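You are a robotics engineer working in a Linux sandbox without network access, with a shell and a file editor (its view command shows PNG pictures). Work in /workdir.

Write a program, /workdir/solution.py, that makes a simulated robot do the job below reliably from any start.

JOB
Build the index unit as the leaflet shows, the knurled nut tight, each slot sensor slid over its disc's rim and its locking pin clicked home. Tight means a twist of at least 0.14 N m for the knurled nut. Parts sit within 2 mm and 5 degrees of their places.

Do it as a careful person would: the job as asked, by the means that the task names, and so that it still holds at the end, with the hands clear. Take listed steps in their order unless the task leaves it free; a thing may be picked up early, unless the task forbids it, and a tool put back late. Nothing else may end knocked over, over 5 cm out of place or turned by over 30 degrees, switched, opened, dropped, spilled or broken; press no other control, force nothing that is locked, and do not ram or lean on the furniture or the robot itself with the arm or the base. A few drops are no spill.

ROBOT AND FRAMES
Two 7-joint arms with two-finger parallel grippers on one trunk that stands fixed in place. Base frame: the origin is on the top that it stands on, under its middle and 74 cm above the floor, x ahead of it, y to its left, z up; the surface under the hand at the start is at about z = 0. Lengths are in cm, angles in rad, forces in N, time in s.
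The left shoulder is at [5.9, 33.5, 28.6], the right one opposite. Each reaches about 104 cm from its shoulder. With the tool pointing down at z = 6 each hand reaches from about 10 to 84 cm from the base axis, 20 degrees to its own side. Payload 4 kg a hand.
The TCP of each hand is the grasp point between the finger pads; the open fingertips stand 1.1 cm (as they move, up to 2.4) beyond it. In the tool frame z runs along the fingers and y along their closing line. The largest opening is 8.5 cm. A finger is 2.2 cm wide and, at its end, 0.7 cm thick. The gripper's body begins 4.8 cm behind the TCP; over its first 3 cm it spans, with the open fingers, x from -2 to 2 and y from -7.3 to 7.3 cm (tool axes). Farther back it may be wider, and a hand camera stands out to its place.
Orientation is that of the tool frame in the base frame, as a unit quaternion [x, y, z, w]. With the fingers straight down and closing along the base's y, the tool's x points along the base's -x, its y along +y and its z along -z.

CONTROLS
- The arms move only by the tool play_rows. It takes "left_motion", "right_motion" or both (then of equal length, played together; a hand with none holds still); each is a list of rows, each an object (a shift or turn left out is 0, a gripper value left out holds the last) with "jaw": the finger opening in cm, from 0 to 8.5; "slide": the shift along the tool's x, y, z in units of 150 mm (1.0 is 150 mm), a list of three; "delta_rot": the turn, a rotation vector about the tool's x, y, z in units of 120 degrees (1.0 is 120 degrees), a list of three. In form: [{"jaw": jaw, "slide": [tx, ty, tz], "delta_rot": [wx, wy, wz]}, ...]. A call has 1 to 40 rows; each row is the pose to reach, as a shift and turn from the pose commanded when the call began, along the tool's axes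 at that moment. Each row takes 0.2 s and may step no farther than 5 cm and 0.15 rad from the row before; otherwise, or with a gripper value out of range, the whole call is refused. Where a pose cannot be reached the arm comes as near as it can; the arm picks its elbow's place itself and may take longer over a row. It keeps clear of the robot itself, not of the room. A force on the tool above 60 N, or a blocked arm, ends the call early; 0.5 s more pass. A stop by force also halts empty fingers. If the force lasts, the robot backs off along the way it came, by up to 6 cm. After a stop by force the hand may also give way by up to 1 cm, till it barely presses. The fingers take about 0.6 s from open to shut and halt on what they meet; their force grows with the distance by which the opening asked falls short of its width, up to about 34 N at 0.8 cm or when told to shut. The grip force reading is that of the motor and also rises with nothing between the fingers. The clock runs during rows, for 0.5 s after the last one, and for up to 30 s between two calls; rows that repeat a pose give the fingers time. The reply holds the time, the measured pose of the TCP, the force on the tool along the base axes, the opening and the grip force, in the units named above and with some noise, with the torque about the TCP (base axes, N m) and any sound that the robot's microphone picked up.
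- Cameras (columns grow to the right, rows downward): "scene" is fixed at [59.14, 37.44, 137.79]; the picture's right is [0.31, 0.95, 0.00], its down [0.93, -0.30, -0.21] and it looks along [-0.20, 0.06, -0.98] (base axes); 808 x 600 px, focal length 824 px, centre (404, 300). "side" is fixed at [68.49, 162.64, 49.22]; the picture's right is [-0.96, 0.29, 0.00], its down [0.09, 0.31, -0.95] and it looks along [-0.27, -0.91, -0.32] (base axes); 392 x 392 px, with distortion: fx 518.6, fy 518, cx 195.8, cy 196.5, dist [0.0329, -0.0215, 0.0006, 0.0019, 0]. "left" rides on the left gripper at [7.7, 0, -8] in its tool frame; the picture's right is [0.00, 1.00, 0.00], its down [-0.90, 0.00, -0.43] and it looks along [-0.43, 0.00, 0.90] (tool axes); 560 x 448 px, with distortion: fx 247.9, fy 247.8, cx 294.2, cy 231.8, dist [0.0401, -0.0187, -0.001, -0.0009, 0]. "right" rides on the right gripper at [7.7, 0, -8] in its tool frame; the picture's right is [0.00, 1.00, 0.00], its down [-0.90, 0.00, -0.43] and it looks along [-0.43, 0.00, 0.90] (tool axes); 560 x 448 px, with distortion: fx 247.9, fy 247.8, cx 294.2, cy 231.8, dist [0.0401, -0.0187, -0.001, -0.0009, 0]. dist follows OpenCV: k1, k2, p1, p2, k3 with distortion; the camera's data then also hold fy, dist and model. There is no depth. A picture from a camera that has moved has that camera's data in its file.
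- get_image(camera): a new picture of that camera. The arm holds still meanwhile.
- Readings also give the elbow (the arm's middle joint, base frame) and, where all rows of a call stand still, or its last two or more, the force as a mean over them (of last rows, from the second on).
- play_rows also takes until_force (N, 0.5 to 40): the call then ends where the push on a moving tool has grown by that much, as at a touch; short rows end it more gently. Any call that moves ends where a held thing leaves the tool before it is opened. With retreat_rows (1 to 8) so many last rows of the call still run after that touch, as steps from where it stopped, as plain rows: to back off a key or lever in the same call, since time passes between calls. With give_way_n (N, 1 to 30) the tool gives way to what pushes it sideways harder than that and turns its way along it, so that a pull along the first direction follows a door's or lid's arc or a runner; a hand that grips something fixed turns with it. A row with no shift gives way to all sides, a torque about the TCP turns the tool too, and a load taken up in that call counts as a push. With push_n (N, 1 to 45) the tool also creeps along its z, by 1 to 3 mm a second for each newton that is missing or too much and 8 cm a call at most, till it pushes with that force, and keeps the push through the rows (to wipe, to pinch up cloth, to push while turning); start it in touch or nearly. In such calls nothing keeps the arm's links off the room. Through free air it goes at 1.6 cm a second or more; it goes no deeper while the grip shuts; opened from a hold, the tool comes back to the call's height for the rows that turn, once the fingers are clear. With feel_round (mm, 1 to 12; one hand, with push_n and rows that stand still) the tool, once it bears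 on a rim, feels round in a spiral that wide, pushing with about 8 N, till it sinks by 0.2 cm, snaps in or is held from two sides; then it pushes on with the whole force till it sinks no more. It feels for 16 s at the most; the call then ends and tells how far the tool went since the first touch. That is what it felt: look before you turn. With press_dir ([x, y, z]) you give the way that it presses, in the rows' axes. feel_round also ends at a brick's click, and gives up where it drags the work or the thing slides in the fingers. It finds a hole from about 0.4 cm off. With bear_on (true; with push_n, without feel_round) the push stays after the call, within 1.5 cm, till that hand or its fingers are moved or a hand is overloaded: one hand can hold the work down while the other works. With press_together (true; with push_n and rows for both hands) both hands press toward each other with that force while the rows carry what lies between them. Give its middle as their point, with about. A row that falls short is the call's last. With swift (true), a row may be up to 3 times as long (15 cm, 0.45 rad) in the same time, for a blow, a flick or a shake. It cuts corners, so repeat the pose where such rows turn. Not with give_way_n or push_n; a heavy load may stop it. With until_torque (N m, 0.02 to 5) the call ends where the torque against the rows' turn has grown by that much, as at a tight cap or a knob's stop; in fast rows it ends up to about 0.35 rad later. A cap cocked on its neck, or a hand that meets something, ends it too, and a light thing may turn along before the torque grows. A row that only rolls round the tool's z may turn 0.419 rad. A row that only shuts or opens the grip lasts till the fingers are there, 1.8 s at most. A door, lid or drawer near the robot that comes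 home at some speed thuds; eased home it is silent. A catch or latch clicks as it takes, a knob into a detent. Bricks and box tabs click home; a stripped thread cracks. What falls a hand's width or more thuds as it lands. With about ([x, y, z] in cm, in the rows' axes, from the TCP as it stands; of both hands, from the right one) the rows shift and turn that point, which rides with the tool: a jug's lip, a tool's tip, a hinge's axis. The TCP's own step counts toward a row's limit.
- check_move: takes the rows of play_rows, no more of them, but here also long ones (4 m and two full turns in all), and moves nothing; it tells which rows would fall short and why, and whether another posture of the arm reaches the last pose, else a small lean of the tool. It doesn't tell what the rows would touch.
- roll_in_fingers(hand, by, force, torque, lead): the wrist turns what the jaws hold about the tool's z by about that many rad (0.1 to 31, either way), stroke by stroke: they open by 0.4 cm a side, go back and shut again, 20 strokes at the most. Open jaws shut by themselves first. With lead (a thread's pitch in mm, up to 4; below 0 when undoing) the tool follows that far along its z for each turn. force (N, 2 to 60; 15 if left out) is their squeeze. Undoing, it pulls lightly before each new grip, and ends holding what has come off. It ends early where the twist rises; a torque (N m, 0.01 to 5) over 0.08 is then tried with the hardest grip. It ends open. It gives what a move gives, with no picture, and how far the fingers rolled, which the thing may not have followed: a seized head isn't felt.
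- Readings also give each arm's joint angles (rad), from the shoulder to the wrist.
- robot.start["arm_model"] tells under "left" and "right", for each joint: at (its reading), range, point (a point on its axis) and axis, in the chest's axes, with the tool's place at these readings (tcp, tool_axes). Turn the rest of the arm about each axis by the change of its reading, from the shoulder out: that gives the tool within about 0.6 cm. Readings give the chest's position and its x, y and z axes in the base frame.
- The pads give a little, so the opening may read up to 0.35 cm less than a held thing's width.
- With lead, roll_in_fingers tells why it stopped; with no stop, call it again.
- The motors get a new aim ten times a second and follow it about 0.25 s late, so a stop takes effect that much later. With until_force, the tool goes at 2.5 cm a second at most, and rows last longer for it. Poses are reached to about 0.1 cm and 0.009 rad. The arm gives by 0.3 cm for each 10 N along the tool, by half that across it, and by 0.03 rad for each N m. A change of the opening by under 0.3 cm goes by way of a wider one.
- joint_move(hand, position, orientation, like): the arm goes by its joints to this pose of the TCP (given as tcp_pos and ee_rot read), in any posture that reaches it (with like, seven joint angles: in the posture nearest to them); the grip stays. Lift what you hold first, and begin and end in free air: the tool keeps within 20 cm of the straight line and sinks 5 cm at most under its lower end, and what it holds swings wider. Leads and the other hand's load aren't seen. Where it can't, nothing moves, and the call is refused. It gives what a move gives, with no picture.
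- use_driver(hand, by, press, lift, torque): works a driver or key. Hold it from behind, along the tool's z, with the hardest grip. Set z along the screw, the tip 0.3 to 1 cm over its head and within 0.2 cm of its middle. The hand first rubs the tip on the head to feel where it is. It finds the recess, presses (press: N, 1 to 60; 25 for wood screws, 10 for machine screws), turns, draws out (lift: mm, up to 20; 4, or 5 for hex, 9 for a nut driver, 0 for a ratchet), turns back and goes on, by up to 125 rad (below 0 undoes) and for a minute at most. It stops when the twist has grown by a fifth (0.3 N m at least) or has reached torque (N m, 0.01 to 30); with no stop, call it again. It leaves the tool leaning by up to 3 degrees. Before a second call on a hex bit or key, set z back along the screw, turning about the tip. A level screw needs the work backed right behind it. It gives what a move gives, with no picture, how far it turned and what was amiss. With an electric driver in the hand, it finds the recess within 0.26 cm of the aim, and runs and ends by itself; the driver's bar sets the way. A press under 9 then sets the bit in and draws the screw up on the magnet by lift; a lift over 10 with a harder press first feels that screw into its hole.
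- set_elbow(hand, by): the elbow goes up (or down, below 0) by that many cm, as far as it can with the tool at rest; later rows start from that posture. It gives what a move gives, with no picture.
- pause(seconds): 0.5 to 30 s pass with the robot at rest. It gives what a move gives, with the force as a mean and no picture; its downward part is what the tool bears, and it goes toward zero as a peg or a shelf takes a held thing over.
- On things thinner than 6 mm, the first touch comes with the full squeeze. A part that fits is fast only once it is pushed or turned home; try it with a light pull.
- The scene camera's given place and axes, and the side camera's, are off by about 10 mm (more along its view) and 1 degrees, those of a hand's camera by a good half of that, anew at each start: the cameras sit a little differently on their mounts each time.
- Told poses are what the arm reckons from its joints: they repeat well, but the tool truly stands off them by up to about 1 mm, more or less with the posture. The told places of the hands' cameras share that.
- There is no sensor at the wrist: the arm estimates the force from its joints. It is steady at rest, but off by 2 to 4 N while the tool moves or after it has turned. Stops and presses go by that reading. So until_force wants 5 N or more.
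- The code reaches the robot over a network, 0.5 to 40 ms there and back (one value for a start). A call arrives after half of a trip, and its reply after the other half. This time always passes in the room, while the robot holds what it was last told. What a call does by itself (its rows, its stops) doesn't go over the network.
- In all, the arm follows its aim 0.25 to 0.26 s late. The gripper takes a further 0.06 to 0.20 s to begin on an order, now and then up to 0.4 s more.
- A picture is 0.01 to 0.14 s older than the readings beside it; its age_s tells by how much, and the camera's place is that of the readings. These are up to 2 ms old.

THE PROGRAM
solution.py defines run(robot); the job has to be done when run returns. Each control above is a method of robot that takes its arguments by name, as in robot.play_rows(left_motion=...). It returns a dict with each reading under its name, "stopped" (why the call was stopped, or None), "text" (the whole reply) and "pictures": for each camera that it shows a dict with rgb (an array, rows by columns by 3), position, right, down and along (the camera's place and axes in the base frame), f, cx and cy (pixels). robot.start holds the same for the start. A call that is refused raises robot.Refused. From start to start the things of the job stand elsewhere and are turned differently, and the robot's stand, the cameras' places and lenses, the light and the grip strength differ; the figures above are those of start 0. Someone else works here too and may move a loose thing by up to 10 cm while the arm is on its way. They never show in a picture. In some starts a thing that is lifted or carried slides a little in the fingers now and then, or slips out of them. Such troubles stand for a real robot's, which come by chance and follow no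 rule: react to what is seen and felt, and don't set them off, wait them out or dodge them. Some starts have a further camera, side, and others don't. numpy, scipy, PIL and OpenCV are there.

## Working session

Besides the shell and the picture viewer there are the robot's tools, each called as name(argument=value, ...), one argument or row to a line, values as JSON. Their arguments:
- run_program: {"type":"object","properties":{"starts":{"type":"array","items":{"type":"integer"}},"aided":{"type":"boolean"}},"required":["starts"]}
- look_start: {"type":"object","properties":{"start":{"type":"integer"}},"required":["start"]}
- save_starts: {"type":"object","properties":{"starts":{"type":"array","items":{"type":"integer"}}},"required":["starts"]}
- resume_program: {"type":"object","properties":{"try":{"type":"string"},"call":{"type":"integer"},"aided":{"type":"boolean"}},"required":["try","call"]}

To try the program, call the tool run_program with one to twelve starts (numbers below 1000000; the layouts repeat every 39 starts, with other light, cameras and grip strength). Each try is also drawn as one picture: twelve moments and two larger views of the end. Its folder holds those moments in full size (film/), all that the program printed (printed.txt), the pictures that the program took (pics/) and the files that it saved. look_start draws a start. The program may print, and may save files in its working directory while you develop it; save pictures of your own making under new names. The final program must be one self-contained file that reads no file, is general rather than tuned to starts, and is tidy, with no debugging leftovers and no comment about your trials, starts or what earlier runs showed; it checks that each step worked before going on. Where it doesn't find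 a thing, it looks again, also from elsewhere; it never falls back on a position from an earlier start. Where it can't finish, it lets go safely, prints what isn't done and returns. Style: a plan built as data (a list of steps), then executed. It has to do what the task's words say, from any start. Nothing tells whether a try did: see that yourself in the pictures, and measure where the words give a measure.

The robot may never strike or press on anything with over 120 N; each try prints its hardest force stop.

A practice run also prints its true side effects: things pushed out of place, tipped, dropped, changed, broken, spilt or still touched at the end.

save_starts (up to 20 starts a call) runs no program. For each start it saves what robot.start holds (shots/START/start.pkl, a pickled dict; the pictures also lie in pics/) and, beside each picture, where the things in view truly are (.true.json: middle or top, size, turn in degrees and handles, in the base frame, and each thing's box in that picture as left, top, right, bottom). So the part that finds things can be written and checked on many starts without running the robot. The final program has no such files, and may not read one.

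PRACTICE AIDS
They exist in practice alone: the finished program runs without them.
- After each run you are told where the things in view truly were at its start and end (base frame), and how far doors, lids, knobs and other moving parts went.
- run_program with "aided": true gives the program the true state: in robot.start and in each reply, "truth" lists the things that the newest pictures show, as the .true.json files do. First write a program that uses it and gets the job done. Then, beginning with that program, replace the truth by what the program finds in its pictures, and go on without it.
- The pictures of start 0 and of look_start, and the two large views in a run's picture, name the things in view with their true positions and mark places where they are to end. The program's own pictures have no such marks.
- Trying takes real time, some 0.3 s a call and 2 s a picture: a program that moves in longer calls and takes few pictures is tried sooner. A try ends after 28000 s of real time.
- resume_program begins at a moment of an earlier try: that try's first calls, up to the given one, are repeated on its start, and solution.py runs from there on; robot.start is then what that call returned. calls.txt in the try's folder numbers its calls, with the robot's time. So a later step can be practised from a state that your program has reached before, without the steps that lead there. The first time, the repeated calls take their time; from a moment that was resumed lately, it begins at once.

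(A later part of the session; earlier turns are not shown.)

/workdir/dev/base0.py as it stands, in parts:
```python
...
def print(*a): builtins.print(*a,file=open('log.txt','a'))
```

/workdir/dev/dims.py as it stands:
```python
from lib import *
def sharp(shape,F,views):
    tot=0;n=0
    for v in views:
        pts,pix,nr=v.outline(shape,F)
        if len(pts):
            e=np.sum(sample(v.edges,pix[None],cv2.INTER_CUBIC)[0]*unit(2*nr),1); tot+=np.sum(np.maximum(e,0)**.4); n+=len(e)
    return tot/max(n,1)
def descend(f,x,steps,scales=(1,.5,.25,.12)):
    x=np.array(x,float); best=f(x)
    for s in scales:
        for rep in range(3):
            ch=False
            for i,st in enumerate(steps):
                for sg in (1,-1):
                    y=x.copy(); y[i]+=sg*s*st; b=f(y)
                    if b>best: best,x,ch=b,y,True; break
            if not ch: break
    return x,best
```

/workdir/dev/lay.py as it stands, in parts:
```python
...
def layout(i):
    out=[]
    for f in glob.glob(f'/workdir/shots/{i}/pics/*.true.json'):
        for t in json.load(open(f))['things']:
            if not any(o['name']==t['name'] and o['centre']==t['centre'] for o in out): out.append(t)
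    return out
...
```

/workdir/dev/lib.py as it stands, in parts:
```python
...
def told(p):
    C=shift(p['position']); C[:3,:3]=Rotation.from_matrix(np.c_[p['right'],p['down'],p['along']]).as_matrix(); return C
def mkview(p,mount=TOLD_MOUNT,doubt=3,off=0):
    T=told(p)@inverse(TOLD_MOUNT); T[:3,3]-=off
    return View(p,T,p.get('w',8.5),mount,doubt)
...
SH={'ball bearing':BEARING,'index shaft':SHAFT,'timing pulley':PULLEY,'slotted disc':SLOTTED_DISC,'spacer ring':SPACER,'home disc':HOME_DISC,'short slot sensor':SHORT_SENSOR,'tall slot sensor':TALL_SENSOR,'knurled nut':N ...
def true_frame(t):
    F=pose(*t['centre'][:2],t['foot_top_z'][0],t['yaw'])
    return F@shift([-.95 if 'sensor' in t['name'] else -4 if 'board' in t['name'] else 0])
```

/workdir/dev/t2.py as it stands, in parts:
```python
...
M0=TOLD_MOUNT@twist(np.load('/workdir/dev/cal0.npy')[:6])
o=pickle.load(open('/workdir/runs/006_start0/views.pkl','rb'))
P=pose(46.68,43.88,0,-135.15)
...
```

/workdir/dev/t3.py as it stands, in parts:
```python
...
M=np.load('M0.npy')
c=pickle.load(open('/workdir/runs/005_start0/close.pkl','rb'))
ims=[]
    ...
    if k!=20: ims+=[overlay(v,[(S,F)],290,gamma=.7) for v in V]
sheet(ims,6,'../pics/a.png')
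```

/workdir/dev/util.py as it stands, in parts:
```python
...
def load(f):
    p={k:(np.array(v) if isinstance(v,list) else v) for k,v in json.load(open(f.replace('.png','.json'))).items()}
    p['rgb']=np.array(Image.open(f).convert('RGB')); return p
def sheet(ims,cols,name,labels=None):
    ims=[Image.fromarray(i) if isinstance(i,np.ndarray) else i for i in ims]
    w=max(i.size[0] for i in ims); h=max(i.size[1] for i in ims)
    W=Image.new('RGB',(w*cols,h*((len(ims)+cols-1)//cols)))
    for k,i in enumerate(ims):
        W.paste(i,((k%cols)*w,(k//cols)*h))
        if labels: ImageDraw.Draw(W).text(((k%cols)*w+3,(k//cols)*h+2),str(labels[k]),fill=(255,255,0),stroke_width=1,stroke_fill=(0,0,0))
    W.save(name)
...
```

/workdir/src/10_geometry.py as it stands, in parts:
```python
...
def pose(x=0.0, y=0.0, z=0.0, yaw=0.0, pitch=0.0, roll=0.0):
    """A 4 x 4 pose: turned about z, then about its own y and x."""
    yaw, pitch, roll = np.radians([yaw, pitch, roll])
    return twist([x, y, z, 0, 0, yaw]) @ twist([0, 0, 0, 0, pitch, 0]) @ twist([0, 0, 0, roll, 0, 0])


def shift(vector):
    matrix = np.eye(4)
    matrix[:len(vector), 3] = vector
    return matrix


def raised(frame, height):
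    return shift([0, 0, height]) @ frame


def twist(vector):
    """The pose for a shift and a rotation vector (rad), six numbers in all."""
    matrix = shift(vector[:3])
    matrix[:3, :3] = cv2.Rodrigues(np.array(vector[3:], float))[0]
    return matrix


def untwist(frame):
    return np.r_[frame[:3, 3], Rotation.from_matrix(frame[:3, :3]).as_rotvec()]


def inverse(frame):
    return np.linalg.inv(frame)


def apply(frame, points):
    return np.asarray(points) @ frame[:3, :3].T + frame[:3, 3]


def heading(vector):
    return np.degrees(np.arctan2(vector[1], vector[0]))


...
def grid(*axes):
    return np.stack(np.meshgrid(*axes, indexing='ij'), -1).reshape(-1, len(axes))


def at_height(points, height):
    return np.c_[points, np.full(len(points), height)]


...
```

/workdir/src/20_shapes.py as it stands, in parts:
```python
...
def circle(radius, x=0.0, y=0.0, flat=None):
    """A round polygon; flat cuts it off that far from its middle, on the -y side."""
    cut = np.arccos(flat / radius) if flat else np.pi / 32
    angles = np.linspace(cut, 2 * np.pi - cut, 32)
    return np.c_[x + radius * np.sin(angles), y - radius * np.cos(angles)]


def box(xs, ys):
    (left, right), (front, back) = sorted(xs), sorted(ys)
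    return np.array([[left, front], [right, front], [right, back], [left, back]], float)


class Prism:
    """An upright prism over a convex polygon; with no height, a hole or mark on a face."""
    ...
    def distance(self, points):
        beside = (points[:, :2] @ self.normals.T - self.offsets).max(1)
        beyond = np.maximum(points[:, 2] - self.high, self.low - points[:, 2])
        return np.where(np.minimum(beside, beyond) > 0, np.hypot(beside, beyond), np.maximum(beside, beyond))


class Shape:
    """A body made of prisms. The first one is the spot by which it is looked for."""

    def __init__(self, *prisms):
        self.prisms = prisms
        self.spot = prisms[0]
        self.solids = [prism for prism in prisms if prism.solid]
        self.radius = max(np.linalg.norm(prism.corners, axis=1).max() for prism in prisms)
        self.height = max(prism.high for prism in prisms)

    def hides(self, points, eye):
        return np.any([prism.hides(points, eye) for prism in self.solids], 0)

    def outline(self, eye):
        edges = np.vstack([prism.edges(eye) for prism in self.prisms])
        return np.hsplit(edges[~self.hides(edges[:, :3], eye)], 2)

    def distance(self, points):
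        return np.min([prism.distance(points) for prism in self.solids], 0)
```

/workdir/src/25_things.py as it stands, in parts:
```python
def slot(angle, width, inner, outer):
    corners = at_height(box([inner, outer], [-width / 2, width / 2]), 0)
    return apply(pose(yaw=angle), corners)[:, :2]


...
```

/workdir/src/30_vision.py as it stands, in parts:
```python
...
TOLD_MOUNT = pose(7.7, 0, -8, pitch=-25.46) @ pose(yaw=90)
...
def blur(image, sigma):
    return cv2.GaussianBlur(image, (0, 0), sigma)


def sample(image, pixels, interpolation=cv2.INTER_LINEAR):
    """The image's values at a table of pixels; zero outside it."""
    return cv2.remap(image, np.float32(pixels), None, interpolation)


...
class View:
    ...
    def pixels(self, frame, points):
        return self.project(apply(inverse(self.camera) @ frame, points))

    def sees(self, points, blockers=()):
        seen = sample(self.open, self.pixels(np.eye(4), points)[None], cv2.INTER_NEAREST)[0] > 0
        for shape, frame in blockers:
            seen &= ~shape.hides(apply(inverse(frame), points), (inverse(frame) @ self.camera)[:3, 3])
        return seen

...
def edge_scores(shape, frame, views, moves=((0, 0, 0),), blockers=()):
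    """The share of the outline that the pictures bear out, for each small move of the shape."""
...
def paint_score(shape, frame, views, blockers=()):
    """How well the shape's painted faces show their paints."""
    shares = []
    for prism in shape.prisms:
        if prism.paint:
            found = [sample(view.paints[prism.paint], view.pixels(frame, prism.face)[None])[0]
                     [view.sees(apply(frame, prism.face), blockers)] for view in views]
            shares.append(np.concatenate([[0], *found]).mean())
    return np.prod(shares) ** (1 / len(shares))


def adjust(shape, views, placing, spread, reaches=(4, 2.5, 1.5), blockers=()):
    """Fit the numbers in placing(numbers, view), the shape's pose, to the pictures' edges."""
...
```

View /workdir/pics/a.png

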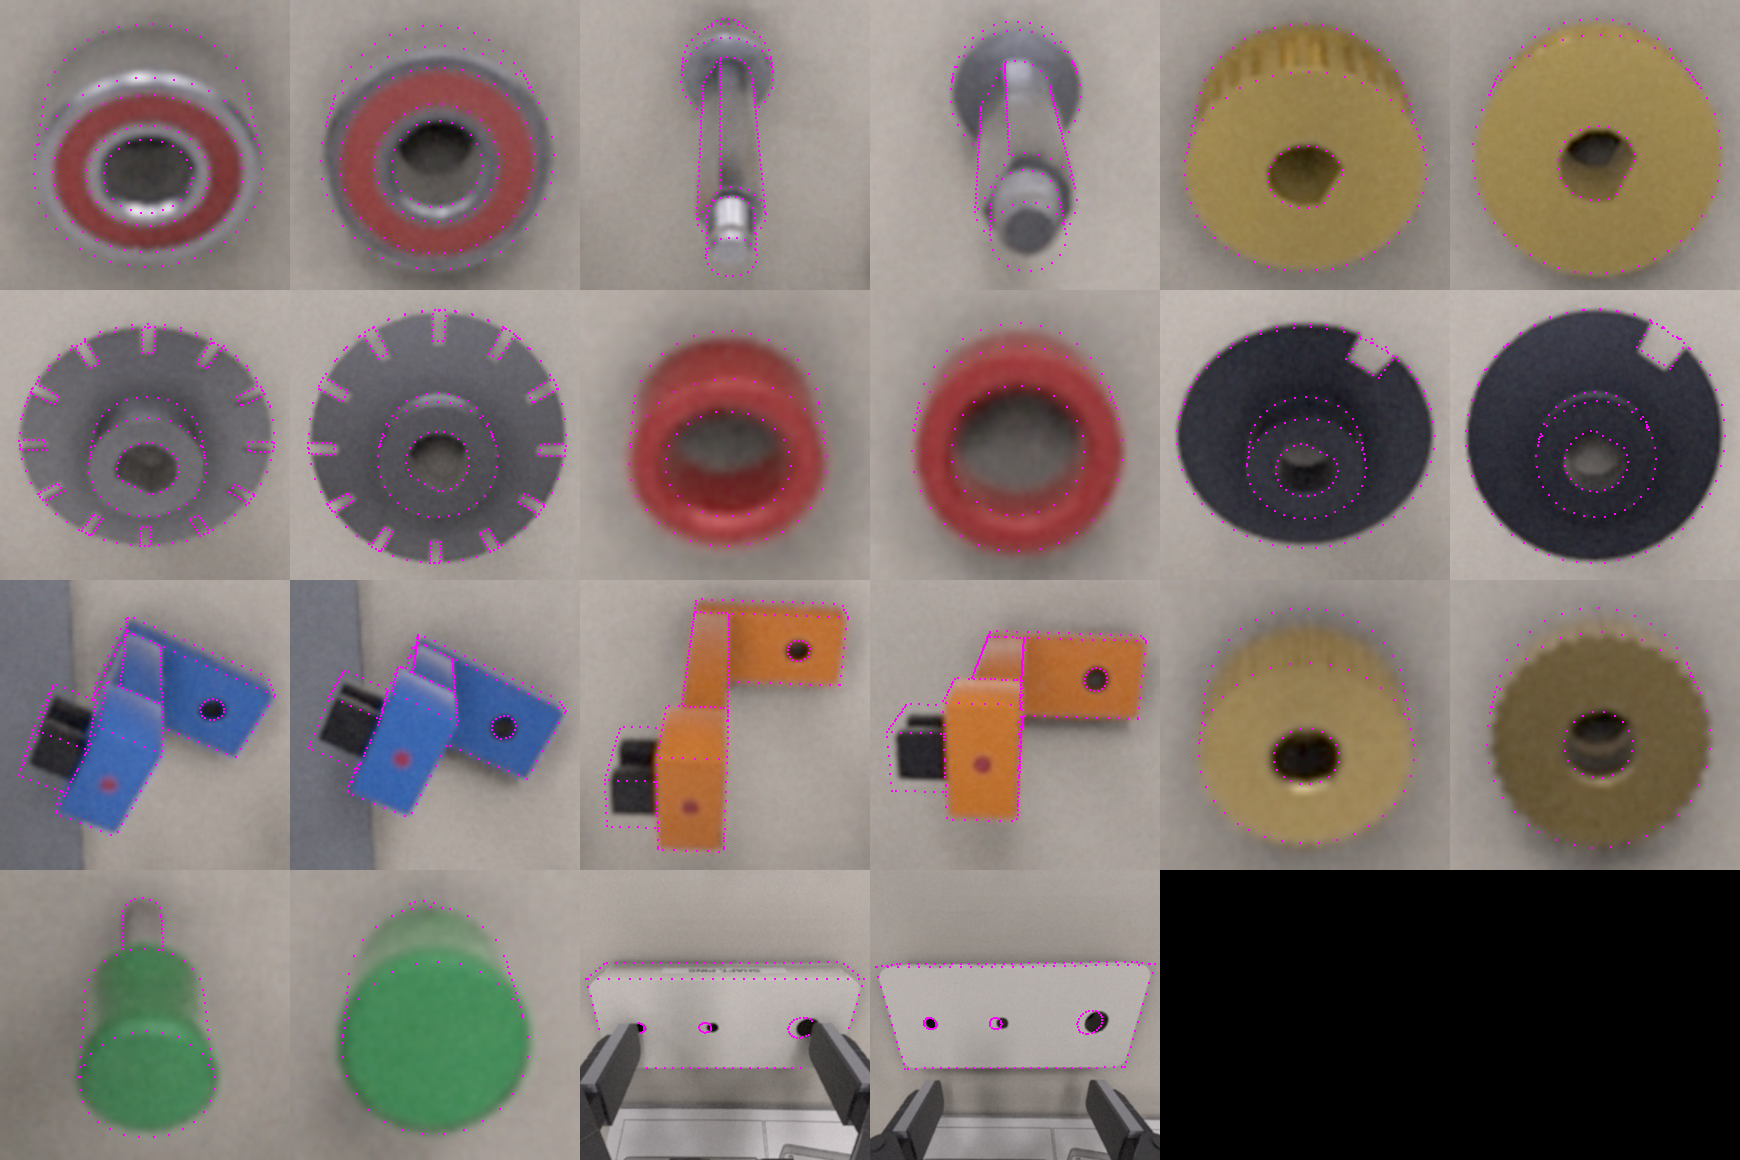

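```bash
cd /workdir && cat > dev/t4.py <<'EOF'
from dims import *
M=np.load('M0.npy'); Z0=-.156
c=pickle.load(open('/workdir/runs/005_start0/close.pkl','rb')); o=pickle.load(open('/workdir/runs/006_start0/views.pkl','rb'))
ALL=[mkview(x[1],M) for x in c]+[mkview(p,M) for p in o]
def get(k,far=22):
    name=c[k][0]; t=c[k][2]; V=ALL[k:k+2]
    if isinstance(t,list): 
        ts=[q for q in t if q['name']==name]; t=min(ts,key=lambda q:np.linalg.norm(V[0].pixels(np.eye(4),[q['centre']])[0]-[290,200]))
    F=raised(true_frame(t),Z0)
    V=[v for v in ALL if np.linalg.norm(v.camera[:3,3]-F[:3,3])<far and v.sees(F[None,:3,3])[0] and edge_scores(SH[name],F,[v])[0]>.25]
    return F,V[:8]
def go(k,build,x0,st=.08,far=22):
    F,V=get(k,far)
    f=lambda x:sharp(build(*x[3:]),F@pose(x[0],x[1],0,x[2]),V)
    x,b=descend(f,[0,0,0]+x0,[.06,.06,1]+[st]*len(x0),(1,.5,.25)); print(c[k][0],len(V),x,round(f(np.r_[x[:3],x0]),2),round(b,2),flush=True)
go(0,lambda a,b,c,d,h:Shape(Prism(circle(a),h),Prism(circle(b),0,h),Prism(circle(c),h),Prism(circle(d),h)),[1.33,1.6,.85,.62,1.6])
go(4,lambda a,b,f,h:Shape(Prism(circle(a),0,h),Prism(circle(b,flat=min(f,b-.02)),h)),[2,.63,.52,1.8])
go(6,lambda a,b,c,f,h,w,i:Shape(Prism(circle(a),0,.2),Prism(circle(b),.2,h),Prism(circle(c,flat=min(f,c-.02)),h),*[Prism(slot(g,w,i,a),.2) for g in range(0,360,30)]),[2.75,1.2,.63,.52,1.1,.25,2.2])
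go(8,lambda a,b,h,l:Shape(Prism(circle(a),l,h),Prism(circle(b),h)),[1,.63,1,0])
go(10,lambda a,b,c,f,h,w,i:Shape(Prism(circle(a),0,.2),Prism(circle(b),.2,h),Prism(circle(c,flat=min(f,c-.02)),h),Prism(slot(-90,w,i,a),.2)),[2.75,1.2,.63,.52,1.1,.8,2.17])
for k,H in((12,5.7),(14,7.8)):
  go(k,lambda a,b,c,d,e,f,g,h,i,j,H2,hh:Shape(Prism(box([-.45,a],[-1,1]),1,hh),Prism(box([-.45,b],[-1,1]),0,1),Prism(box([c,a],[-1,1]),hh,H2),Prism(box([d,c],[-e,e]),f,g),Prism(box([d,c],[-e,e]),h,i),Prism(circle(.3,j),1)),[.45,3.55,-.75,-1.55,.4,H-1.8,H-1.3,H-.6,H-.1,2.35,H,H-1.8],.12,26)
go(16,lambda a,b,h,l:Shape(Prism(circle(a),l,h),Prism(circle(b),h)),[1.3,.4,1.4,0.1])
go(18,lambda a,b,h,l:Shape(Prism(circle(a),l,h),Prism(circle(b),0,l)),[.75,.28,3.6,2])
go(20,lambda a,b,h,l:Shape(Prism(circle(a),l,h),Prism(circle(b),0,l)),[.75,.28,3.6,2])
go(22,lambda a,b,c,d,e:Shape(Prism(circle(a,b),2.2),Prism(box([-2.5,10.5],[-2.8,2.8]),0,2.2),Prism(circle(c,d),2.2),Prism(circle(c,e),2.2)),[.65,-.3,.32,4.7,8.5],far=30)
P=pose(46.693,43.871,Z0,-135.133)
def plate(a,b,c,d,e,f,g,h,i,j,k,l,m,n,o_,p,q,r,s,t,u): return Shape(
    Prism(circle(a), 1.2, b), Prism(box([-c,c], [-d,d]), 0, 1.2),Prism(circle(e), b), Prism(box([-f,f], [g,h]), 1.2),
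    *[Prism(circle(i, *at), 1.2,1.2+abs(j)) for at in grid([-k,k], [-l,l])],*[Prism(circle(m, x), 1.2) for x in (-n,n)],
    *[Prism(box([o_ * x, p * x], [-q,q]), 1.2, r) for x in (-1, 1)],*[Prism(box([p * x, s * x], [t * y, q * y]), 1.2, u) for x, y in grid([-1, 1], [-1, 1])])
x0=[2.3,2.4,9.8,3.6,1.65,2.6,-3.35,-2.7,.35,.2,8.8,2.7,.3,6.1,2.75,3.3,1.4,1.7,9.5,1.07,1.5]
V=[ALL[26+i] for i in (1,2,3,5,9,10,11)]
print(descend(lambda x:sharp(plate(*x),P,V),x0,[.06]*21,(1,.4)),sharp(plate(*x0),P,V))
EOF
cd dev && time python3 t4.py
```

```text
ball bearing 7 [-0.06  -0.045  0.25   1.33   1.56   0.87   0.68   1.58 ] 6.02 6.77
timing pulley 7 [ 0.    -0.075  1.25   2.     0.61   0.48   1.76 ] 6.86 7.15
slotted disc 6 [-0.075 -0.015 -2.     2.77   1.2    0.61   0.5    1.12   0.17   2.28 ] 4.97 5.32
spacer ring 8 [ 0.03 -0.03 -1.    1.    0.63  0.88  0.02] 6.5 7.35
home disc 4 [ 0.    -0.015  0.75   2.71   1.2    0.47   0.6    1.14   0.72   2.09 ] 7.12 7.7
short slot sensor 5 [-0.03  0.06  1.25  0.45  3.46 -0.75 -1.61  0.4   4.11  4.1   5.16  5.3   2.35  5.52  3.84] 5.59 6.34
tall slot sensor 8 [ 0.     0.015 -0.75   0.45   3.55  -0.75  -1.55   0.4    6.3    6.68   7.2    7.58   2.41   7.74   6.03 ] 6.43 6.96
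knurled nut 7 [0.    0.015 3.5   1.28  0.4   1.36  0.4  ] 6.56 7.15
locking pin 2 [-0.015  0.03   0.5    0.75   0.28   3.58   1.92 ] 5.8 6.0
locking pin 2 [0.    0.075 0.25  0.75  0.28  3.58  1.92 ] 5.34 5.69
shaft board 8 [-0.06  -0.045  0.     0.57  -0.4    0.3    4.62   8.42 ] 8.1 9.46
(array([ 2.3  ,  2.46 ,  9.74 ,  3.576,  1.65 ,  2.588, -3.374, -2.7  ,  0.35 ,  0.08 ,  8.8  ,  2.7  ,  0.3  ,  6.064,  2.69 ,  3.276,  1.424,  1.604,  9.356,  1.046,  1.416]), np.float64(12.144336385214766)) 11.469385609746839
real	0m14.089s
user	0m13.793s
sys	0m0.460s
```

```bash
cd /workdir && cat > src/25_things.py <<'EOF'


def slot(angle, width, inner):
    corners = at_height(box([inner, 2.73], [-width / 2, width / 2]), 0)
    return apply(pose(yaw=angle), corners)[:, :2]


def disc(paint, *cuts):
    return Shape(Prism(circle(2.74), 0, 0.2, paint), Prism(circle(1.2), 0.2, 1.1),
                 Prism(D_BORE, 1.1), *[Prism(cut, 0.2) for cut in cuts])


def sensor(paint, top):
    """About the foot of its post; the fork points to -x."""
    prong = box([-1.55, -0.75], [-0.4, 0.4])
    return Shape(Prism(box([-0.45, 0.45], [-1, 1]), 1, top - 1.75, paint),
                 Prism(box([-0.45, 3.55], [-1, 1]), 0, 1, paint), Prism(circle(0.3, 2.37), 1),
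                 Prism(box([-0.75, 0.45], [-1, 1]), top - 1.75, top, paint),
                 Prism(prong, top - 1.45, top - 1.1), Prism(prong, top - 0.55, top - 0.2))


D_BORE = circle(0.61, flat=0.49)
PLATE = Shape(
    Prism(circle(2.3), 1.2, 2.45, 'dark'), Prism(box([-9.76, 9.76], [-3.58, 3.58]), 0, 1.2),
    Prism(circle(1.65), 2.45), Prism(box([-2.6, 2.6], [-3.37, -2.7]), 1.2, paint='gold'),
    *[Prism(circle(0.35, *at), 1.27) for at in grid([-8.8, 8.8], [-2.7, 2.7])],
    *[Prism(circle(0.3, x), 1.2) for x in (-6.08, 6.08)],
    *[Prism(box([2.7 * x, 3.28 * x], [-1.42, 1.42]), 1.2, 1.6) for x in (-1, 1)],
    *[Prism(box([3.28 * x, 9.36 * x], [1.05 * y, 1.42 * y]), 1.2, 1.42) for x, y in grid([-1, 1], [-1, 1])])
BOARD = Shape(Prism(circle(0.6), 2.2, paint='dark'), Prism(box([-2.1, 10.9], [-2.8, 2.8]), 0, 2.2),
              Prism(circle(0.3, 5), 2.2), Prism(circle(0.3, 8.8), 2.2))
BEARING = Shape(Prism(circle(1.33), 1.6, paint='red'), Prism(circle(1.58), 0, 1.6),
                Prism(circle(0.86), 1.6), Prism(circle(0.66), 1.6))
SHAFT = Shape(Prism(circle(1.1), 1.5, 2.3, 'steel'), Prism(circle(0.6), 0, 1.5),
              Prism(circle(0.6, flat=0.44), 2.3, 7.0), Prism(circle(0.39), 7.0, 8.05), Prism(circle(0.3), 8.2))
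PULLEY = Shape(Prism(circle(2), 0, 1.8, 'gold'), Prism(D_BORE, 1.8))
SLOTTED_DISC = disc('steel', *[slot(angle, 0.2, 2.27) for angle in range(0, 360, 30)])
SPACER = Shape(Prism(circle(1), 0.06, 0.94, 'red'), Prism(circle(0.63), 0.94))
HOME_DISC = disc('dark', slot(-90, 0.75, 2.1))
NUT = Shape(Prism(circle(1.28), 0.3, 1.4, 'gold'), Prism(circle(0.4), 1.4), Prism(circle(0.8), 0, 0.3))
TALL_SENSOR, SHORT_SENSOR = sensor('orange', 7.75), sensor('blue', 5.65)
PIN = Shape(Prism(circle(0.75), 1.95, 3.58, 'green'), Prism(circle(0.28), 0, 1.95))
EOF
cat >> src/30_vision.py <<'EOF'


def spots(shape, views, area, blockers, count):
    """Places over the table where the pictures agree on a patch like the shape's spot."""
    spot, step = shape.spot, 0.4
    axes = [np.arange(low, high, step) for low, high in area]
    points = grid(*axes, [spot.high])
    total, weight = 0, 0.3
    for view in views:
        seen = view.sees(points, blockers) / (1 + np.sum((points - view.camera[:3, 3]) ** 2, 1) / 50 ** 2)
        total += seen * sample(view.paints[spot.paint], view.pixels(np.eye(4), points))
        weight += seen
    image = np.float32(total / weight).reshape(len(axes[0]), -1)
    radius = spot.offsets.mean() / step
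    patch = blur(image, 0.6 * radius) - blur(image, 1.5 * radius)
    peaks = np.flatnonzero((patch == cv2.dilate(patch, None, iterations=3)) & (patch > 0.02))
    return points[peaks[np.argsort(-patch.flat[peaks])[:count]], :2]
EOF
python3 - <<'EOF'
s=open('/workdir/src/30_vision.py').read()
s=s.replace('''    """The image's values at a table of pixels; zero outside it."""
    return cv2.remap(image, np.float32(pixels), None, interpolation)
''','''    """The image's values at an array of pixels; zero outside it."""
    count = pixels.size // 2
    table = np.resize(np.float32(pixels), (count // 64 + 1, 64, 2))
    values = cv2.remap(image, table, None, interpolation).reshape(-1, *image.shape[2:])
    return values[:count].reshape(*pixels.shape[:-1], *image.shape[2:])
''')
s=s.replace("points)[None], cv2.INTER_NEAREST)[0] > 0","points), cv2.INTER_NEAREST) > 0").replace("view.pixels(frame, prism.face)[None])[0]","view.pixels(frame, prism.face))")
open('/workdir/src/30_vision.py','w').write(s)
EOF
cat >> dev/lib.py <<'EOF'
STARTS=[0,7,12,17,23,26,29,30,31,34,35,37]
def survey(i,mount=TOLD_MOUNT,doubt=20):
    s=pickle.load(open(f'/workdir/runs/025_start{i}/views.pkl','rb'))
    off=np.mean([(told(p)@inverse(TOLD_MOUNT))[:3,3]-p['cmd'][:3,3] for p in s],0)
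    return [mkview(p,mount,doubt,off) for p in s]
EOF
cat > dev/t5.py <<'EOF'
from lib import *
out={}
for i in STARTS:
    V=survey(i); t=time.time(); S=spots(PLATE,V,[(-8,80),(-8,85)],(),12); res=[]
    for k,s in enumerate(S):
        F=pose(*s); near=sorted([v for v in V if v.sees(F[None,:3,3])[0]],key=lambda v:np.linalg.norm(v.camera[:3,3]-F[:3,3]))[:3]
        if not near: continue
        ps=np.array([paint_score(PLATE,F@pose(yaw=y),near) for y in range(0,360,3)])
        if ps.max()<.25: continue
        mv=grid(*[np.arange(-2,3)*.25]*2,[0])
        best=max((e.max(),y,e.argmax(),p) for y,p in zip(range(0,360,3),ps) if p>.8*ps.max() for e in [edge_scores(PLATE,F@pose(yaw=y),near,mv)])
        res.append((round(best[0],2),round(best[3],2),k,best[1],tuple(s+mv[best[2]][:2])))
    res.sort(reverse=True); P=pose(*res[0][4],0,res[0][3]); M=TOLD_MOUNT; t1=time.time()-t
    x=adjust(PLATE,V,lambda n,v:v.camera@inverse(v.camera@twist(n[:6]))@P@pose(*n[6:]),[.3,.3,.5,.005,.005,.005,1,1,.05,2],(5,3,2,1.5))
    M=M@twist(x[:6]); P=P@pose(*x[6:]); V=survey(i,M)
    print(i,[tuple(map(float,r[:4])) for r in res],round(t1,1),x[:6],P[:3,3],round(heading(P[:,0]),1),edge_scores(PLATE,P,V)); out[i]=M,P
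pickle.dump(out,open('cal_survey.pkl','wb'))
EOF
cd dev && time python3 t5.py
```

```text
0 [(0.62, 0.73, 0.0, 225.0)] 0.7 [-0.381  0.361 -0.116 -0.004 -0.006  0.004] [46.598 43.774 -0.006] -135.1 [0.741]
7 [(0.51, 0.48, 1.0, 225.0), (0.11, 0.23, 2.0, 192.0)] 0.8 [-0.377 -0.444 -0.567 -0.015  0.005  0.001] [29.105 26.167  0.001] -135.2 [0.498]
12 [(0.66, 0.86, 0.0, 225.0), (0.06, 0.26, 11.0, 108.0)] 1.0 [ 0.745  0.081  0.092 -0.007  0.001  0.004] [43.135 40.292 -0.   ] -135.0 [0.781]
17 [(0.62, 0.75, 1.0, 225.0)] 0.7 [-0.972  0.162  0.722 -0.002 -0.004 -0.002] [28.942 26.188  0.005] -135.0 [0.793]
23 [(0.64, 0.66, 0.0, 225.0)] 0.8 [-0.016 -0.397  0.13  -0.014  0.002 -0.001] [42.591 41.173  0.006] -134.8 [0.569]
26 [(0.6, 0.61, 1.0, 225.0)] 0.8 [-0.085 -0.375 -0.66   0.001  0.     0.006] [36.003 33.205 -0.   ] -135.1 [0.77]
29 [(0.55, 0.76, 1.0, 225.0)] 0.8 [-0.206  0.027  0.269  0.005  0.014 -0.005] [35.817 33.93   0.001] -134.9 [0.563]
30 [(0.37, 0.61, 0.0, 225.0), (0.07, 0.31, 7.0, 258.0), (0.01, 0.26, 6.0, 183.0)] 0.7 [ 0.303  0.09  -1.484 -0.006  0.005 -0.006] [43.343 41.38  -0.015] -134.9 [0.536]
31 [(0.68, 0.79, 0.0, 225.0), (0.09, 0.5, 7.0, 30.0)] 0.6 [ 0.066  0.087  0.395  0.002 -0.001  0.002] [50.13  47.242  0.001] -135.0 [0.718]
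34 [(0.58, 0.69, 1.0, 225.0), (0.06, 0.5, 8.0, 27.0)] 0.6 [-0.416 -0.061 -0.18  -0.001  0.003 -0.006] [49.458 47.613 -0.001] -135.5 [0.645]
35 [(0.53, 0.71, 0.0, 225.0), (0.06, 0.21, 11.0, 27.0)] 0.8 [-0.013  0.275  1.511 -0.001 -0.     0.016] [35.981 33.216  0.011] -135.0 [0.762]
37 [(0.68, 0.74, 1.0, 225.0)] 0.7 [ 0.008 -0.225  0.531 -0.004 -0.004  0.004] [35.979 33.028  0.006] -135.5 [0.739]
real	0m31.182s
user	0m31.106s
sys	0m0.272s
```

```bash
cd /workdir && cat > dev/t6.py <<'EOF'
from dims import *
cal=pickle.load(open('cal_survey.pkl','rb'))
ims=[]
for i in (31,12,17,35):
    M,P=cal[i]; V=survey(i,M,5); t=[t for t in layout(i) if 'leaf' in t['name']][0]
    B=pose(*t['centre'][:2],0,t['yaw'])
    S=lambda w,h:Shape(Prism(box([-w,w],[0,h]),-.1,0))
    x=adjust(S(21,29.7),V,lambda n,v:B@pose(n[0],n[1]-9.65,n[2],n[3],0,63+n[4]),[1,1,.3,2,3],(12,8,4,2))
    F=B@pose(x[0],x[1]-9.65,x[2],x[3],0,63+x[4]); print(i,x,edge_scores(S(21,29.7),F,V),(inverse(P)@F)[:3,3])
    if i==31:
      for v in V[1:3]:
        G=grid(np.arange(32,-2,-.06),np.arange(-23,23,.06),[0])[:,[1,0,2]]
        im=sample(v.picture['rgb'],v.pixels(F,G)).reshape(len(np.arange(32,-2,-.06)),-1,3).copy()
        for a in range(-20,21,5):
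            for b in range(0,31,5): cv2.circle(im,(int((a+23)/.06),int((32-b)/.06)),2,(255,0,255),-1)
        ims.append(im)
sheet(ims,2,'../pics/a.png')
EOF
cd dev && python3 t6.py
```

```text
31 [ 0.14  -0.012  0.496 -0.131 -4.328] [0.848] [ 6.52  12.553  0.494]
12 [-0.04  -0.008  0.397 -0.464 -2.983] [0.834] [ 0.729 13.713  0.397]
17 [-0.064 -0.064  0.37  -0.438 -3.002] [0.829] [ 3.053 14.771  0.365]
35 [ 0.108 -0.072  0.414  0.348 -2.948] [0.852] [-2.139 16.596  0.403]
```

View /workdir/pics/a.png

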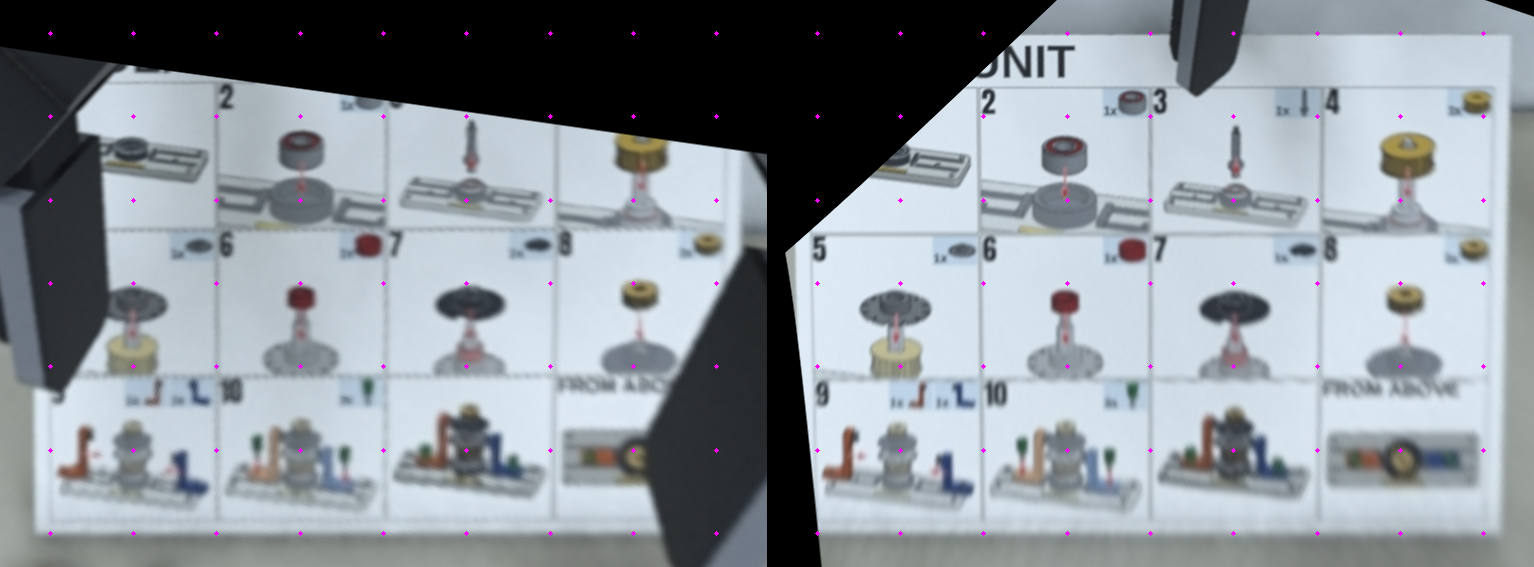

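```bash
cd /workdir && python3 - <<'EOF'
s=open('src/20_shapes.py').read()
s=s.replace('''    """A body made of prisms. The first one is the spot by which it is looked for."""

    def __init__(self, *prisms):
        self.prisms = prisms
        self.spot = prisms[0]
''','''    """A body made of prisms. The first one is the spot by which it is looked for.

    turns: how many headings it takes to tell it from afar; falls: the ways that it can lie."""

    def __init__(self, *prisms, turns=1, falls=()):
        self.prisms = prisms
        self.spot = prisms[0]
        self.middle = np.r_[self.spot.rim.mean(0), (self.spot.low + self.spot.high) / 2]
        self.rests = [(np.eye(4), turns)] + [(fall, 48) for fall in falls]
''')
open('src/20_shapes.py','w').write(s)
s=open('src/25_things.py').read()
s=s.replace('''    return Shape(Prism(box([-0.45, 0.45], [-1, 1]), 1, top - 1.75, paint),
                 Prism(box([-0.45, 3.55], [-1, 1]), 0, 1, paint), Prism(circle(0.3, 2.37), 1),
                 Prism(box([-0.75, 0.45], [-1, 1]), top - 1.75, top, paint),
                 Prism(prong, top - 1.45, top - 1.1), Prism(prong, top - 0.55, top - 0.2))
''','''    return Shape(Prism(box([-0.75, 0.45], [-1, 1]), top - 1.75, top, paint),
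                 Prism(box([-0.45, 0.45], [-1, 1]), 1, top - 1.75),
                 Prism(box([-0.45, 3.55], [-1, 1]), 0, 1, paint), Prism(circle(0.3, 2.37), 1),
                 Prism(prong, top - 1.45, top - 1.1), Prism(prong, top - 0.55, top - 0.2),
                 turns=60, falls=[pose(z=1, roll=90), pose(z=1, roll=-90)])
''')
s=s.replace("grid([-1, 1], [-1, 1])])","grid([-1, 1], [-1, 1])],\n    turns=120)").replace("Prism(circle(0.3, 8.8), 2.2))","Prism(circle(0.3, 8.8), 2.2), turns=120)")
s=s.replace("Prism(circle(0.28), 0, 1.95))","Prism(circle(0.28), 0, 1.95), falls=[pose(z=0.66, pitch=88)])")
s=s.replace("Prism(circle(0.3), 8.2))","Prism(circle(0.3), 8.2),\n              falls=[pose(z=1.34, pitch=96)])")
s+='''LEAFLET = Shape(Prism(box([-21, 21], [0, 29.7]), -0.05, 0), Prism(box([-10.1, 10.1], [0.8, 26.6]), 0),
                Prism(box([-20.2, 20.2], [9.4, 18]), 0))
EASEL = Shape(Prism(box([-21.2, 21.2], [-0.6, 30]), -10, 0.1))
'''
open('src/25_things.py','w').write(s)
s=open('src/30_vision.py').read()
s=s[:s.index('def spots')]
s+='''def spots(shape, height, views, area, blockers):
    """Places at that height where the pictures agree on a patch like the shape's spot."""
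    step = 0.4
    axes = [np.arange(low, high, step) for low, high in area]
    points = grid(*axes, [height])
    total, weight = 0, 0.3
    for view in views:
        seen = view.sees(points, blockers) / (1 + np.sum((points - view.camera[:3, 3]) ** 2, 1) / 50 ** 2)
        total += seen * sample(view.paints[shape.spot.paint], view.pixels(np.eye(4), points))
        weight += seen
    image = np.float32(total / weight).reshape(len(axes[0]), -1)
    radius = shape.spot.offsets.mean() / step
    patch = blur(image, 0.6 * radius) - blur(image, 1.5 * radius)
    peaks = np.flatnonzero((patch == cv2.dilate(patch, None, iterations=2)) & (patch > 0.02))
    return points[peaks[np.argsort(-patch.flat[peaks])]]


def nearest_views(views, point, blockers):
    seeing = [view for view in views if view.sees(point[None], blockers)[0]]
    return sorted(seeing, key=lambda view: np.linalg.norm(view.camera[:3, 3] - point))[:4]


def settle(shape, frame, views, blockers=(), reaches=(2.5, 1.5), rise=0.05):
    """The frame, shifted and turned on the table till it fits the pictures best."""
    def placing(numbers, view=None):
        return pose(*frame[:3, 3] + numbers[:3], numbers[3]) @ shift(-frame[:3, 3]) @ frame

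    return placing(adjust(shape, views, placing, [0.5, 0.5, rise, 4], reaches, blockers))


def likeness(shape, frame, views, blockers=()):
    return edge_scores(shape, frame, views, blockers=blockers)[0] * paint_score(shape, frame, views, blockers) ** 0.5


def best_fit(shape, frames, moves, views, blockers=()):
    scores = np.array([edge_scores(shape, frame, views, moves, blockers) for frame in frames])
    frame, move = np.unravel_index(scores.argmax(), scores.shape)
    return shift(moves[move]) @ frames[frame]


def sightings(shape, views, area, known):
    """Where the shape may rest in that area, apart from the known things: (likeness, frame), the best first."""
    moves = grid(*[np.linspace(-0.6, 0.6, 7)] * 2, [0])
    blockers = [(other, frame) for other, frame in known if other is EASEL]
    found = []
    for rest, turns in shape.rests:
        middle = apply(rest, shape.middle)
        free = [spot for spot in spots(shape, middle[2], views, area, blockers)
                if all(other.distance(apply(inverse(frame), [spot]))[0] > 0.3 for other, frame in known)]
        for spot in free[:12]:
            near = nearest_views(views, spot, blockers)
            frames = [pose(*spot, 360 * turn / turns) @ shift(-middle) @ rest for turn in range(turns)]
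            paints = np.array([paint_score(shape, frame, near[:2]) for frame in frames])
            if paints.max() > 0.2:
                frames = np.array(frames)[paints > 0.8 * paints.max()]
                frame = settle(shape, best_fit(shape, frames, moves, near[:3], blockers), near, blockers)
                found.append((likeness(shape, frame, near, blockers), frame))
    return sorted(found, key=lambda sighting: -sighting[0])


def find_leaflet(views, plate):
    """The leaflet leans somewhere behind the plate and roughly faces it."""
    frames = [plate @ pose(0, 18, 0.4, yaw, roll=60) for yaw in np.arange(-35, 35, 0.7)]
    near = nearest_views(views, apply(plate, [0, 22, 10]), ())
    frame = best_fit(LEAFLET, frames, np.outer(np.arange(-12, 15, 0.25), plate[:3, 1]), near)
    frame = best_fit(LEAFLET, [frame], np.outer(np.arange(-25, 25, 0.2), frame[:3, 0]), near)
    frame = settle(LEAFLET, frame, near)
    return edge_scores(LEAFLET, frame, near)[0], frame
'''
open('src/30_vision.py','w').write(s)
EOF
cat > dev/t7.py <<'EOF'
from lib import *
cal=pickle.load(open('cal_survey.pkl','rb'))
ORDER=['shaft board','tall slot sensor','short slot sensor','timing pulley','knurled nut','ball bearing','spacer ring','locking pin','locking pin','home disc','slotted disc','index shaft']
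for i in [int(a) for a in sys.argv[1:]] or STARTS:
    M,P=cal[i]; V=survey(i,M,8); L=layout(i); t0=time.time()
    s,F=find_leaflet(V,P); t=[t for t in L if 'leaf' in t['name']][0]
    out=[f'leaf {s:.2f} e{np.linalg.norm(F[:2,3]-apply(pose(*t["centre"],t["yaw"]),[0,-9.65,0])[:2]):.1f} {time.time()-t0:.0f}s']
    known=[(PLATE,P),(EASEL,F)]
    for name in ORDER:
        t1=time.time(); S=SH[name]; f=sightings(S,V,[(-8,80),(-8,85)],known)
        err=lambda F:min(np.linalg.norm(apply(F,[.95 if 'sensor' in name else 4.4 if 'board' in name else 0,0,S.height/2])[:2]-t['centre'][:2]) for t in L if t['name']==name)
        good=[s for s,F in f if err(F)<1]; bad=[s for s,F in f if err(F)>=1]
        out.append(f"{name.split()[0][:5]} {max(good,default=0):.2f}/{max(bad,default=0):.2f}"+(f" e{err(f[0][1]):.1f}!" if f and err(f[0][1])>.3 else '')+(f" {time.time()-t1:.0f}s" if time.time()-t1>3 else ''))
        if f: known.append((S,f[0][1]))
    print(i,' '.join(out),f'{time.time()-t0:.0f}s',flush=True)
EOF
cd dev && export OMP_NUM_THREADS=1 OPENBLAS_NUM_THREADS=1 && (python3 t7.py 0 7 12 17 23 26 > /tmp/a.txt & python3 t7.py 29 30 31 34 35 37 > /tmp/b.txt; wait; cat /tmp/a.txt /tmp/b.txt)
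```

```text
0 leaf 0.57 e0.2 1s shaft 0.77/0.20 4s tall 0.57/0.10 short 0.50/0.00 timin 0.84/0.00 knurl 0.70/0.00 ball 0.63/0.33 space 0.82/0.02 locki 0.69/0.08 locki 0.66/0.08 home 0.50/0.54 e13.1! slott 0.00/0.14 e13.1! index 0.40/0.15 5s 16s
7 leaf 0.65 e0.3 1s shaft 0.36/0.23 3s tall 0.26/0.03 short 0.17/0.06 e0.4! timin 0.64/0.00 e0.5! knurl 0.55/0.01 e0.3! ball 0.42/0.18 e0.5! space 0.54/0.00 e0.4! locki 0.29/0.11 locki 0.24/0.00 e0.5! home 0.33/0.11 e0.4! slott 0.16/0.06 index 0.21/0.25 e18.1! 5s 17s
12 leaf 0.69 e0.2 1s shaft 0.79/0.16 5s tall 0.62/0.12 short 0.40/0.00 timin 0.86/0.19 knurl 0.78/0.04 ball 0.80/0.30 space 0.86/0.02 locki 0.69/0.03 locki 0.66/0.03 home 0.53/0.46 slott 0.28/0.02 index 0.34/0.25 5s 18s
17 leaf 0.63 e0.2 1s shaft 0.79/0.18 4s tall 0.55/0.07 short 0.44/0.04 timin 0.87/0.00 knurl 0.83/0.00 ball 0.83/0.29 space 0.86/0.00 locki 0.68/0.06 locki 0.52/0.04 home 0.55/0.10 slott 0.23/0.06 index 0.00/0.24 e60.2! 5s 17s
23 leaf 0.57 e0.7 1s shaft 0.41/0.17 e0.9! 4s tall 0.00/0.31 e1.0! short 0.29/0.04 e0.8! timin 0.00/0.68 e1.1! knurl 0.00/0.62 e1.1! ball 0.00/0.58 e1.0! space 0.00/0.59 e1.0! locki 0.35/0.00 e0.8! locki 0.16/0.00 e0.9! home 0.00/0.32 e1.1! slott 0.24/0.04 e1.0! index 0.00/0.19 e56.1! 5s 16s
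26 leaf 0.56 e0.5 1s shaft 0.71/0.29 4s tall 0.63/0.03 short 0.55/0.05 timin 0.87/0.00 knurl 0.67/0.04 ball 0.76/0.27 space 0.78/0.04 locki 0.66/0.06 locki 0.51/0.06 home 0.48/0.44 slott 0.32/0.09 index 0.44/0.26 5s 18s
29 leaf 0.51 e0.6 1s shaft 0.49/0.13 e0.7! 4s tall 0.31/0.02 e0.6! short 0.21/0.05 e0.7! timin 0.48/0.00 e0.7! knurl 0.63/0.02 e0.7! ball 0.68/0.28 e0.7! space 0.63/0.00 e0.8! locki 0.38/0.01 e0.8! locki 0.26/0.01 e0.7! home 0.25/0.34 e16.3! slott 0.00/0.07 e17.4! index 0.41/0.22 e0.6! 5s 17s
30 leaf 0.39 e0.9 1s shaft 0.00/0.39 e1.1! 5s tall 0.00/0.22 e1.2! short 0.00/0.16 e1.0! timin 0.53/0.00 e1.0! knurl 0.30/0.05 e0.9! ball 0.00/0.52 e1.1! space 0.00/0.81 e1.2! locki 0.26/0.13 e0.9! locki 0.00/0.13 e1.1! home 0.00/0.40 e1.1! slott 0.00/0.22 e1.1! index 0.00/0.17 e17.0! 5s 17s
31 leaf 0.64 e0.2 1s shaft 0.67/0.20 4s tall 0.56/0.08 short 0.50/0.08 timin 0.82/0.00 knurl 0.76/0.00 ball 0.66/0.29 space 0.78/0.00 locki 0.66/0.19 locki 0.04/0.19 e1.9! home 0.54/0.29 slott 0.23/0.06 index 0.43/0.25 5s 16s
34 leaf 0.54 e0.8 1s shaft 0.32/0.20 e0.8! 4s tall 0.37/0.04 e0.7! short 0.00/0.20 e1.0! timin 0.54/0.00 e0.8! knurl 0.47/0.04 e0.8! ball 0.48/0.29 e0.9! space 0.00/0.53 e1.1! locki 0.30/0.02 e0.8! locki 0.27/0.02 e0.8! home 0.36/0.36 e0.7! slott 0.20/0.05 e0.9! index 0.22/0.21 e0.8! 5s 17s
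35 leaf 0.60 e0.1 1s shaft 0.65/0.21 4s tall 0.56/0.13 short 0.39/0.12 timin 0.84/0.00 knurl 0.69/0.00 ball 0.77/0.33 space 0.85/0.04 locki 0.65/0.04 locki 0.25/0.04 home 0.46/0.13 slott 0.25/0.05 index 0.44/0.19 5s 18s
37 leaf 0.58 e0.1 1s shaft 0.69/0.18 5s tall 0.54/0.06 short 0.41/0.05 e0.3! timin 0.71/0.00 knurl 0.67/0.06 ball 0.69/0.30 space 0.80/0.02 locki 0.59/0.03 locki 0.56/0.03 e0.3! home 0.49/0.39 slott 0.28/0.04 index 0.36/0.19 5s 18s
```

```bash
cd /workdir/dev && cat > t8.py <<'EOF'
from lib import *
for i in (23,30,34,12):
    s=pickle.load(open(f'/workdir/runs/025_start{i}/views.pkl','rb')); V=survey(i)
    print(i,{k:s[0][k] for k in ('f','fy','cx','cy','dist')})
    L=layout(i)
    for p,v in zip(s,V):
        T=told(p)@inverse(TOLD_MOUNT)
        e=[]
        for t in L:
            if t['name'] in('timing pulley','knurled nut','spacer ring'):
                F=true_frame(t); S=SH[t['name']]
                if v.sees(F[None,:3,3])[0]:
                    G=settle(S,best_fit(S,[F],grid(*[np.linspace(-2,2,21)]*2,[0]),[v]),[v]); e.append((G-F)[:2,3].round(2))
        print('  ',(T-p['cmd'])[:3,3].round(2),np.degrees(untwist(T@inverse(p['cmd']))[3:]).round(2),p['age_s'],*e)
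EOF
python3 t8.py
```

```text
23 {'f': 247.9, 'fy': 247.8, 'cx': 294.2, 'cy': 231.8, 'dist': array([ 0.04 , -0.019, -0.001, -0.001,  0.   ])}
   [ 0.06  0.01 -0.01] [-0.27  0.01  0.35] 0.091 [-1.29  0.49] [-1.71  0.85] [-1.48  0.77]
   [ 0.16 -0.01  0.06] [0.03 0.1  0.12] 0.117 [-0.76  0.89] [-0.88  1.05] [-0.79  1.01]
   [ 0.04 -0.02 -0.  ] [ 0.15 -0.08  0.13] 0.093 [-0.2  1.2]
   [0.08 0.   0.06] [-0.03 -0.2  -0.18] 0.109
   [0.02 0.05 0.01] [-0.23  0.02  0.06] 0.099
   [0.04 0.11 0.01] [-0.05 -0.13  0.25] 0.095
   [0.03 0.   0.06] [-0.07 -0.19  0.12] 0.112
   [0.06 0.06 0.03] [-0.2   0.07 -0.02] 0.091 [-0.58  1.07]
   [ 0.09  0.07 -0.02] [0.   0.08 0.3 ] 0.118 [-1.38  0.3 ]
30 {'f': 247.9, 'fy': 247.8, 'cx': 294.2, 'cy': 231.8, 'dist': array([ 0.04 , -0.019, -0.001, -0.001,  0.   ])}
   [-0.04 -0.03 -0.38] [-0.07  0.08 -0.12] 0.118 [-0.96  1.23] [-0.93  0.51]
   [ 0.   -0.04 -0.35] [-0.15  0.04 -0.11] 0.128 [0.22 0.67] [-0.25  1.28]
   [ 0.03  0.   -0.37] [ 0.13 -0.02 -0.25] 0.135 [0.32 0.35]
   [ 0.05 -0.04 -0.31] [ 0.09 -0.12  0.23] 0.108
   [ 0.08 -0.04 -0.27] [-0.37  0.02 -0.25] 0.132
   [ 0.09 -0.12 -0.33] [-0.18 -0.16  0.15] 0.125
   [ 0.08 -0.01 -0.36] [-0.02  0.05 -0.03] 0.122
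   [ 0.03  0.04 -0.34] [-0.11  0.17 -0.22] 0.121 [-0.36  0.25] [-0.98  0.63]
   [-0.02 -0.06 -0.36] [-0.21 -0.3  -0.18] 0.104 [-1.49  0.39] [-1.44 -0.27] [-2.38  1.12]
34 {'f': 247.9, 'fy': 247.8, 'cx': 294.2, 'cy': 231.8, 'dist': array([ 0.04 , -0.019, -0.001, -0.001,  0.   ])}
   [-0.06 -0.    0.06] [-0.05  0.26 -0.18] 0.038 [-1.22 -0.21] [-0.91 -0.09] [-0.58  0.11]
   [-0.13 -0.14  0.01] [ 0.07 -0.13 -0.26] 0.045 [-0.43 -0.08] [-0.25  0.11] [0.   0.38]
   [-0.08 -0.12  0.01] [-0.04 -0.02 -0.29] 0.036
   [-0.17 -0.08  0.05] [ 0.04 -0.2  -0.17] 0.04
   [-0.11 -0.06  0.03] [-0.03 -0.23 -0.11] 0.027
   [-0.14 -0.04  0.05] [-0.14  0.18  0.  ] 0.05
   [-0.08 -0.09  0.07] [-0.11  0.08  0.08] 0.03
   [-0.13 -0.04 -0.01] [-0.11  0.08 -0.09] 0.04
   [-0.09 -0.08 -0.03] [ 0.1   0.12 -0.02] 0.032 [-0.5  -0.25]
12 {'f': 247.9, 'fy': 247.8, 'cx': 294.2, 'cy': 231.8, 'dist': array([ 0.04 , -0.019, -0.001, -0.001,  0.   ])}
   [-0.06 -0.02  0.01] [-0.06 -0.31  0.24] 0.025 [-0.77 -0.4 ] [-0.67 -0.43] [-0.79 -0.48]
   [-0.09 -0.13  0.01] [-0.1   0.07 -0.12] 0.025 [-0.94 -0.07] [-0.92 -0.15]
   [-0.03 -0.12  0.03] [0.18 0.03 0.15] 0.031 [-0.96  0.39]
   [-0.12 -0.1   0.03] [0.12 0.13 0.16] 0.017
   [-0.09 -0.02  0.01] [ 0.14 -0.01  0.21] 0.04
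   [-0.09 -0.03  0.06] [-0.11  0.11 -0.19] 0.017
   [-0.09 -0.02 -0.01] [-0.11  0.08 -0.17] 0.019
   [-0.08 -0.1   0.08] [-0.26 -0.12  0.31] 0.043 [-0.9   0.15]
   [-0.1  0.  -0. ] [-0.1  -0.16  0.21] 0.016 [-0.9  -0.41] [-0.75 -0.41] [-0.95 -0.55]
```

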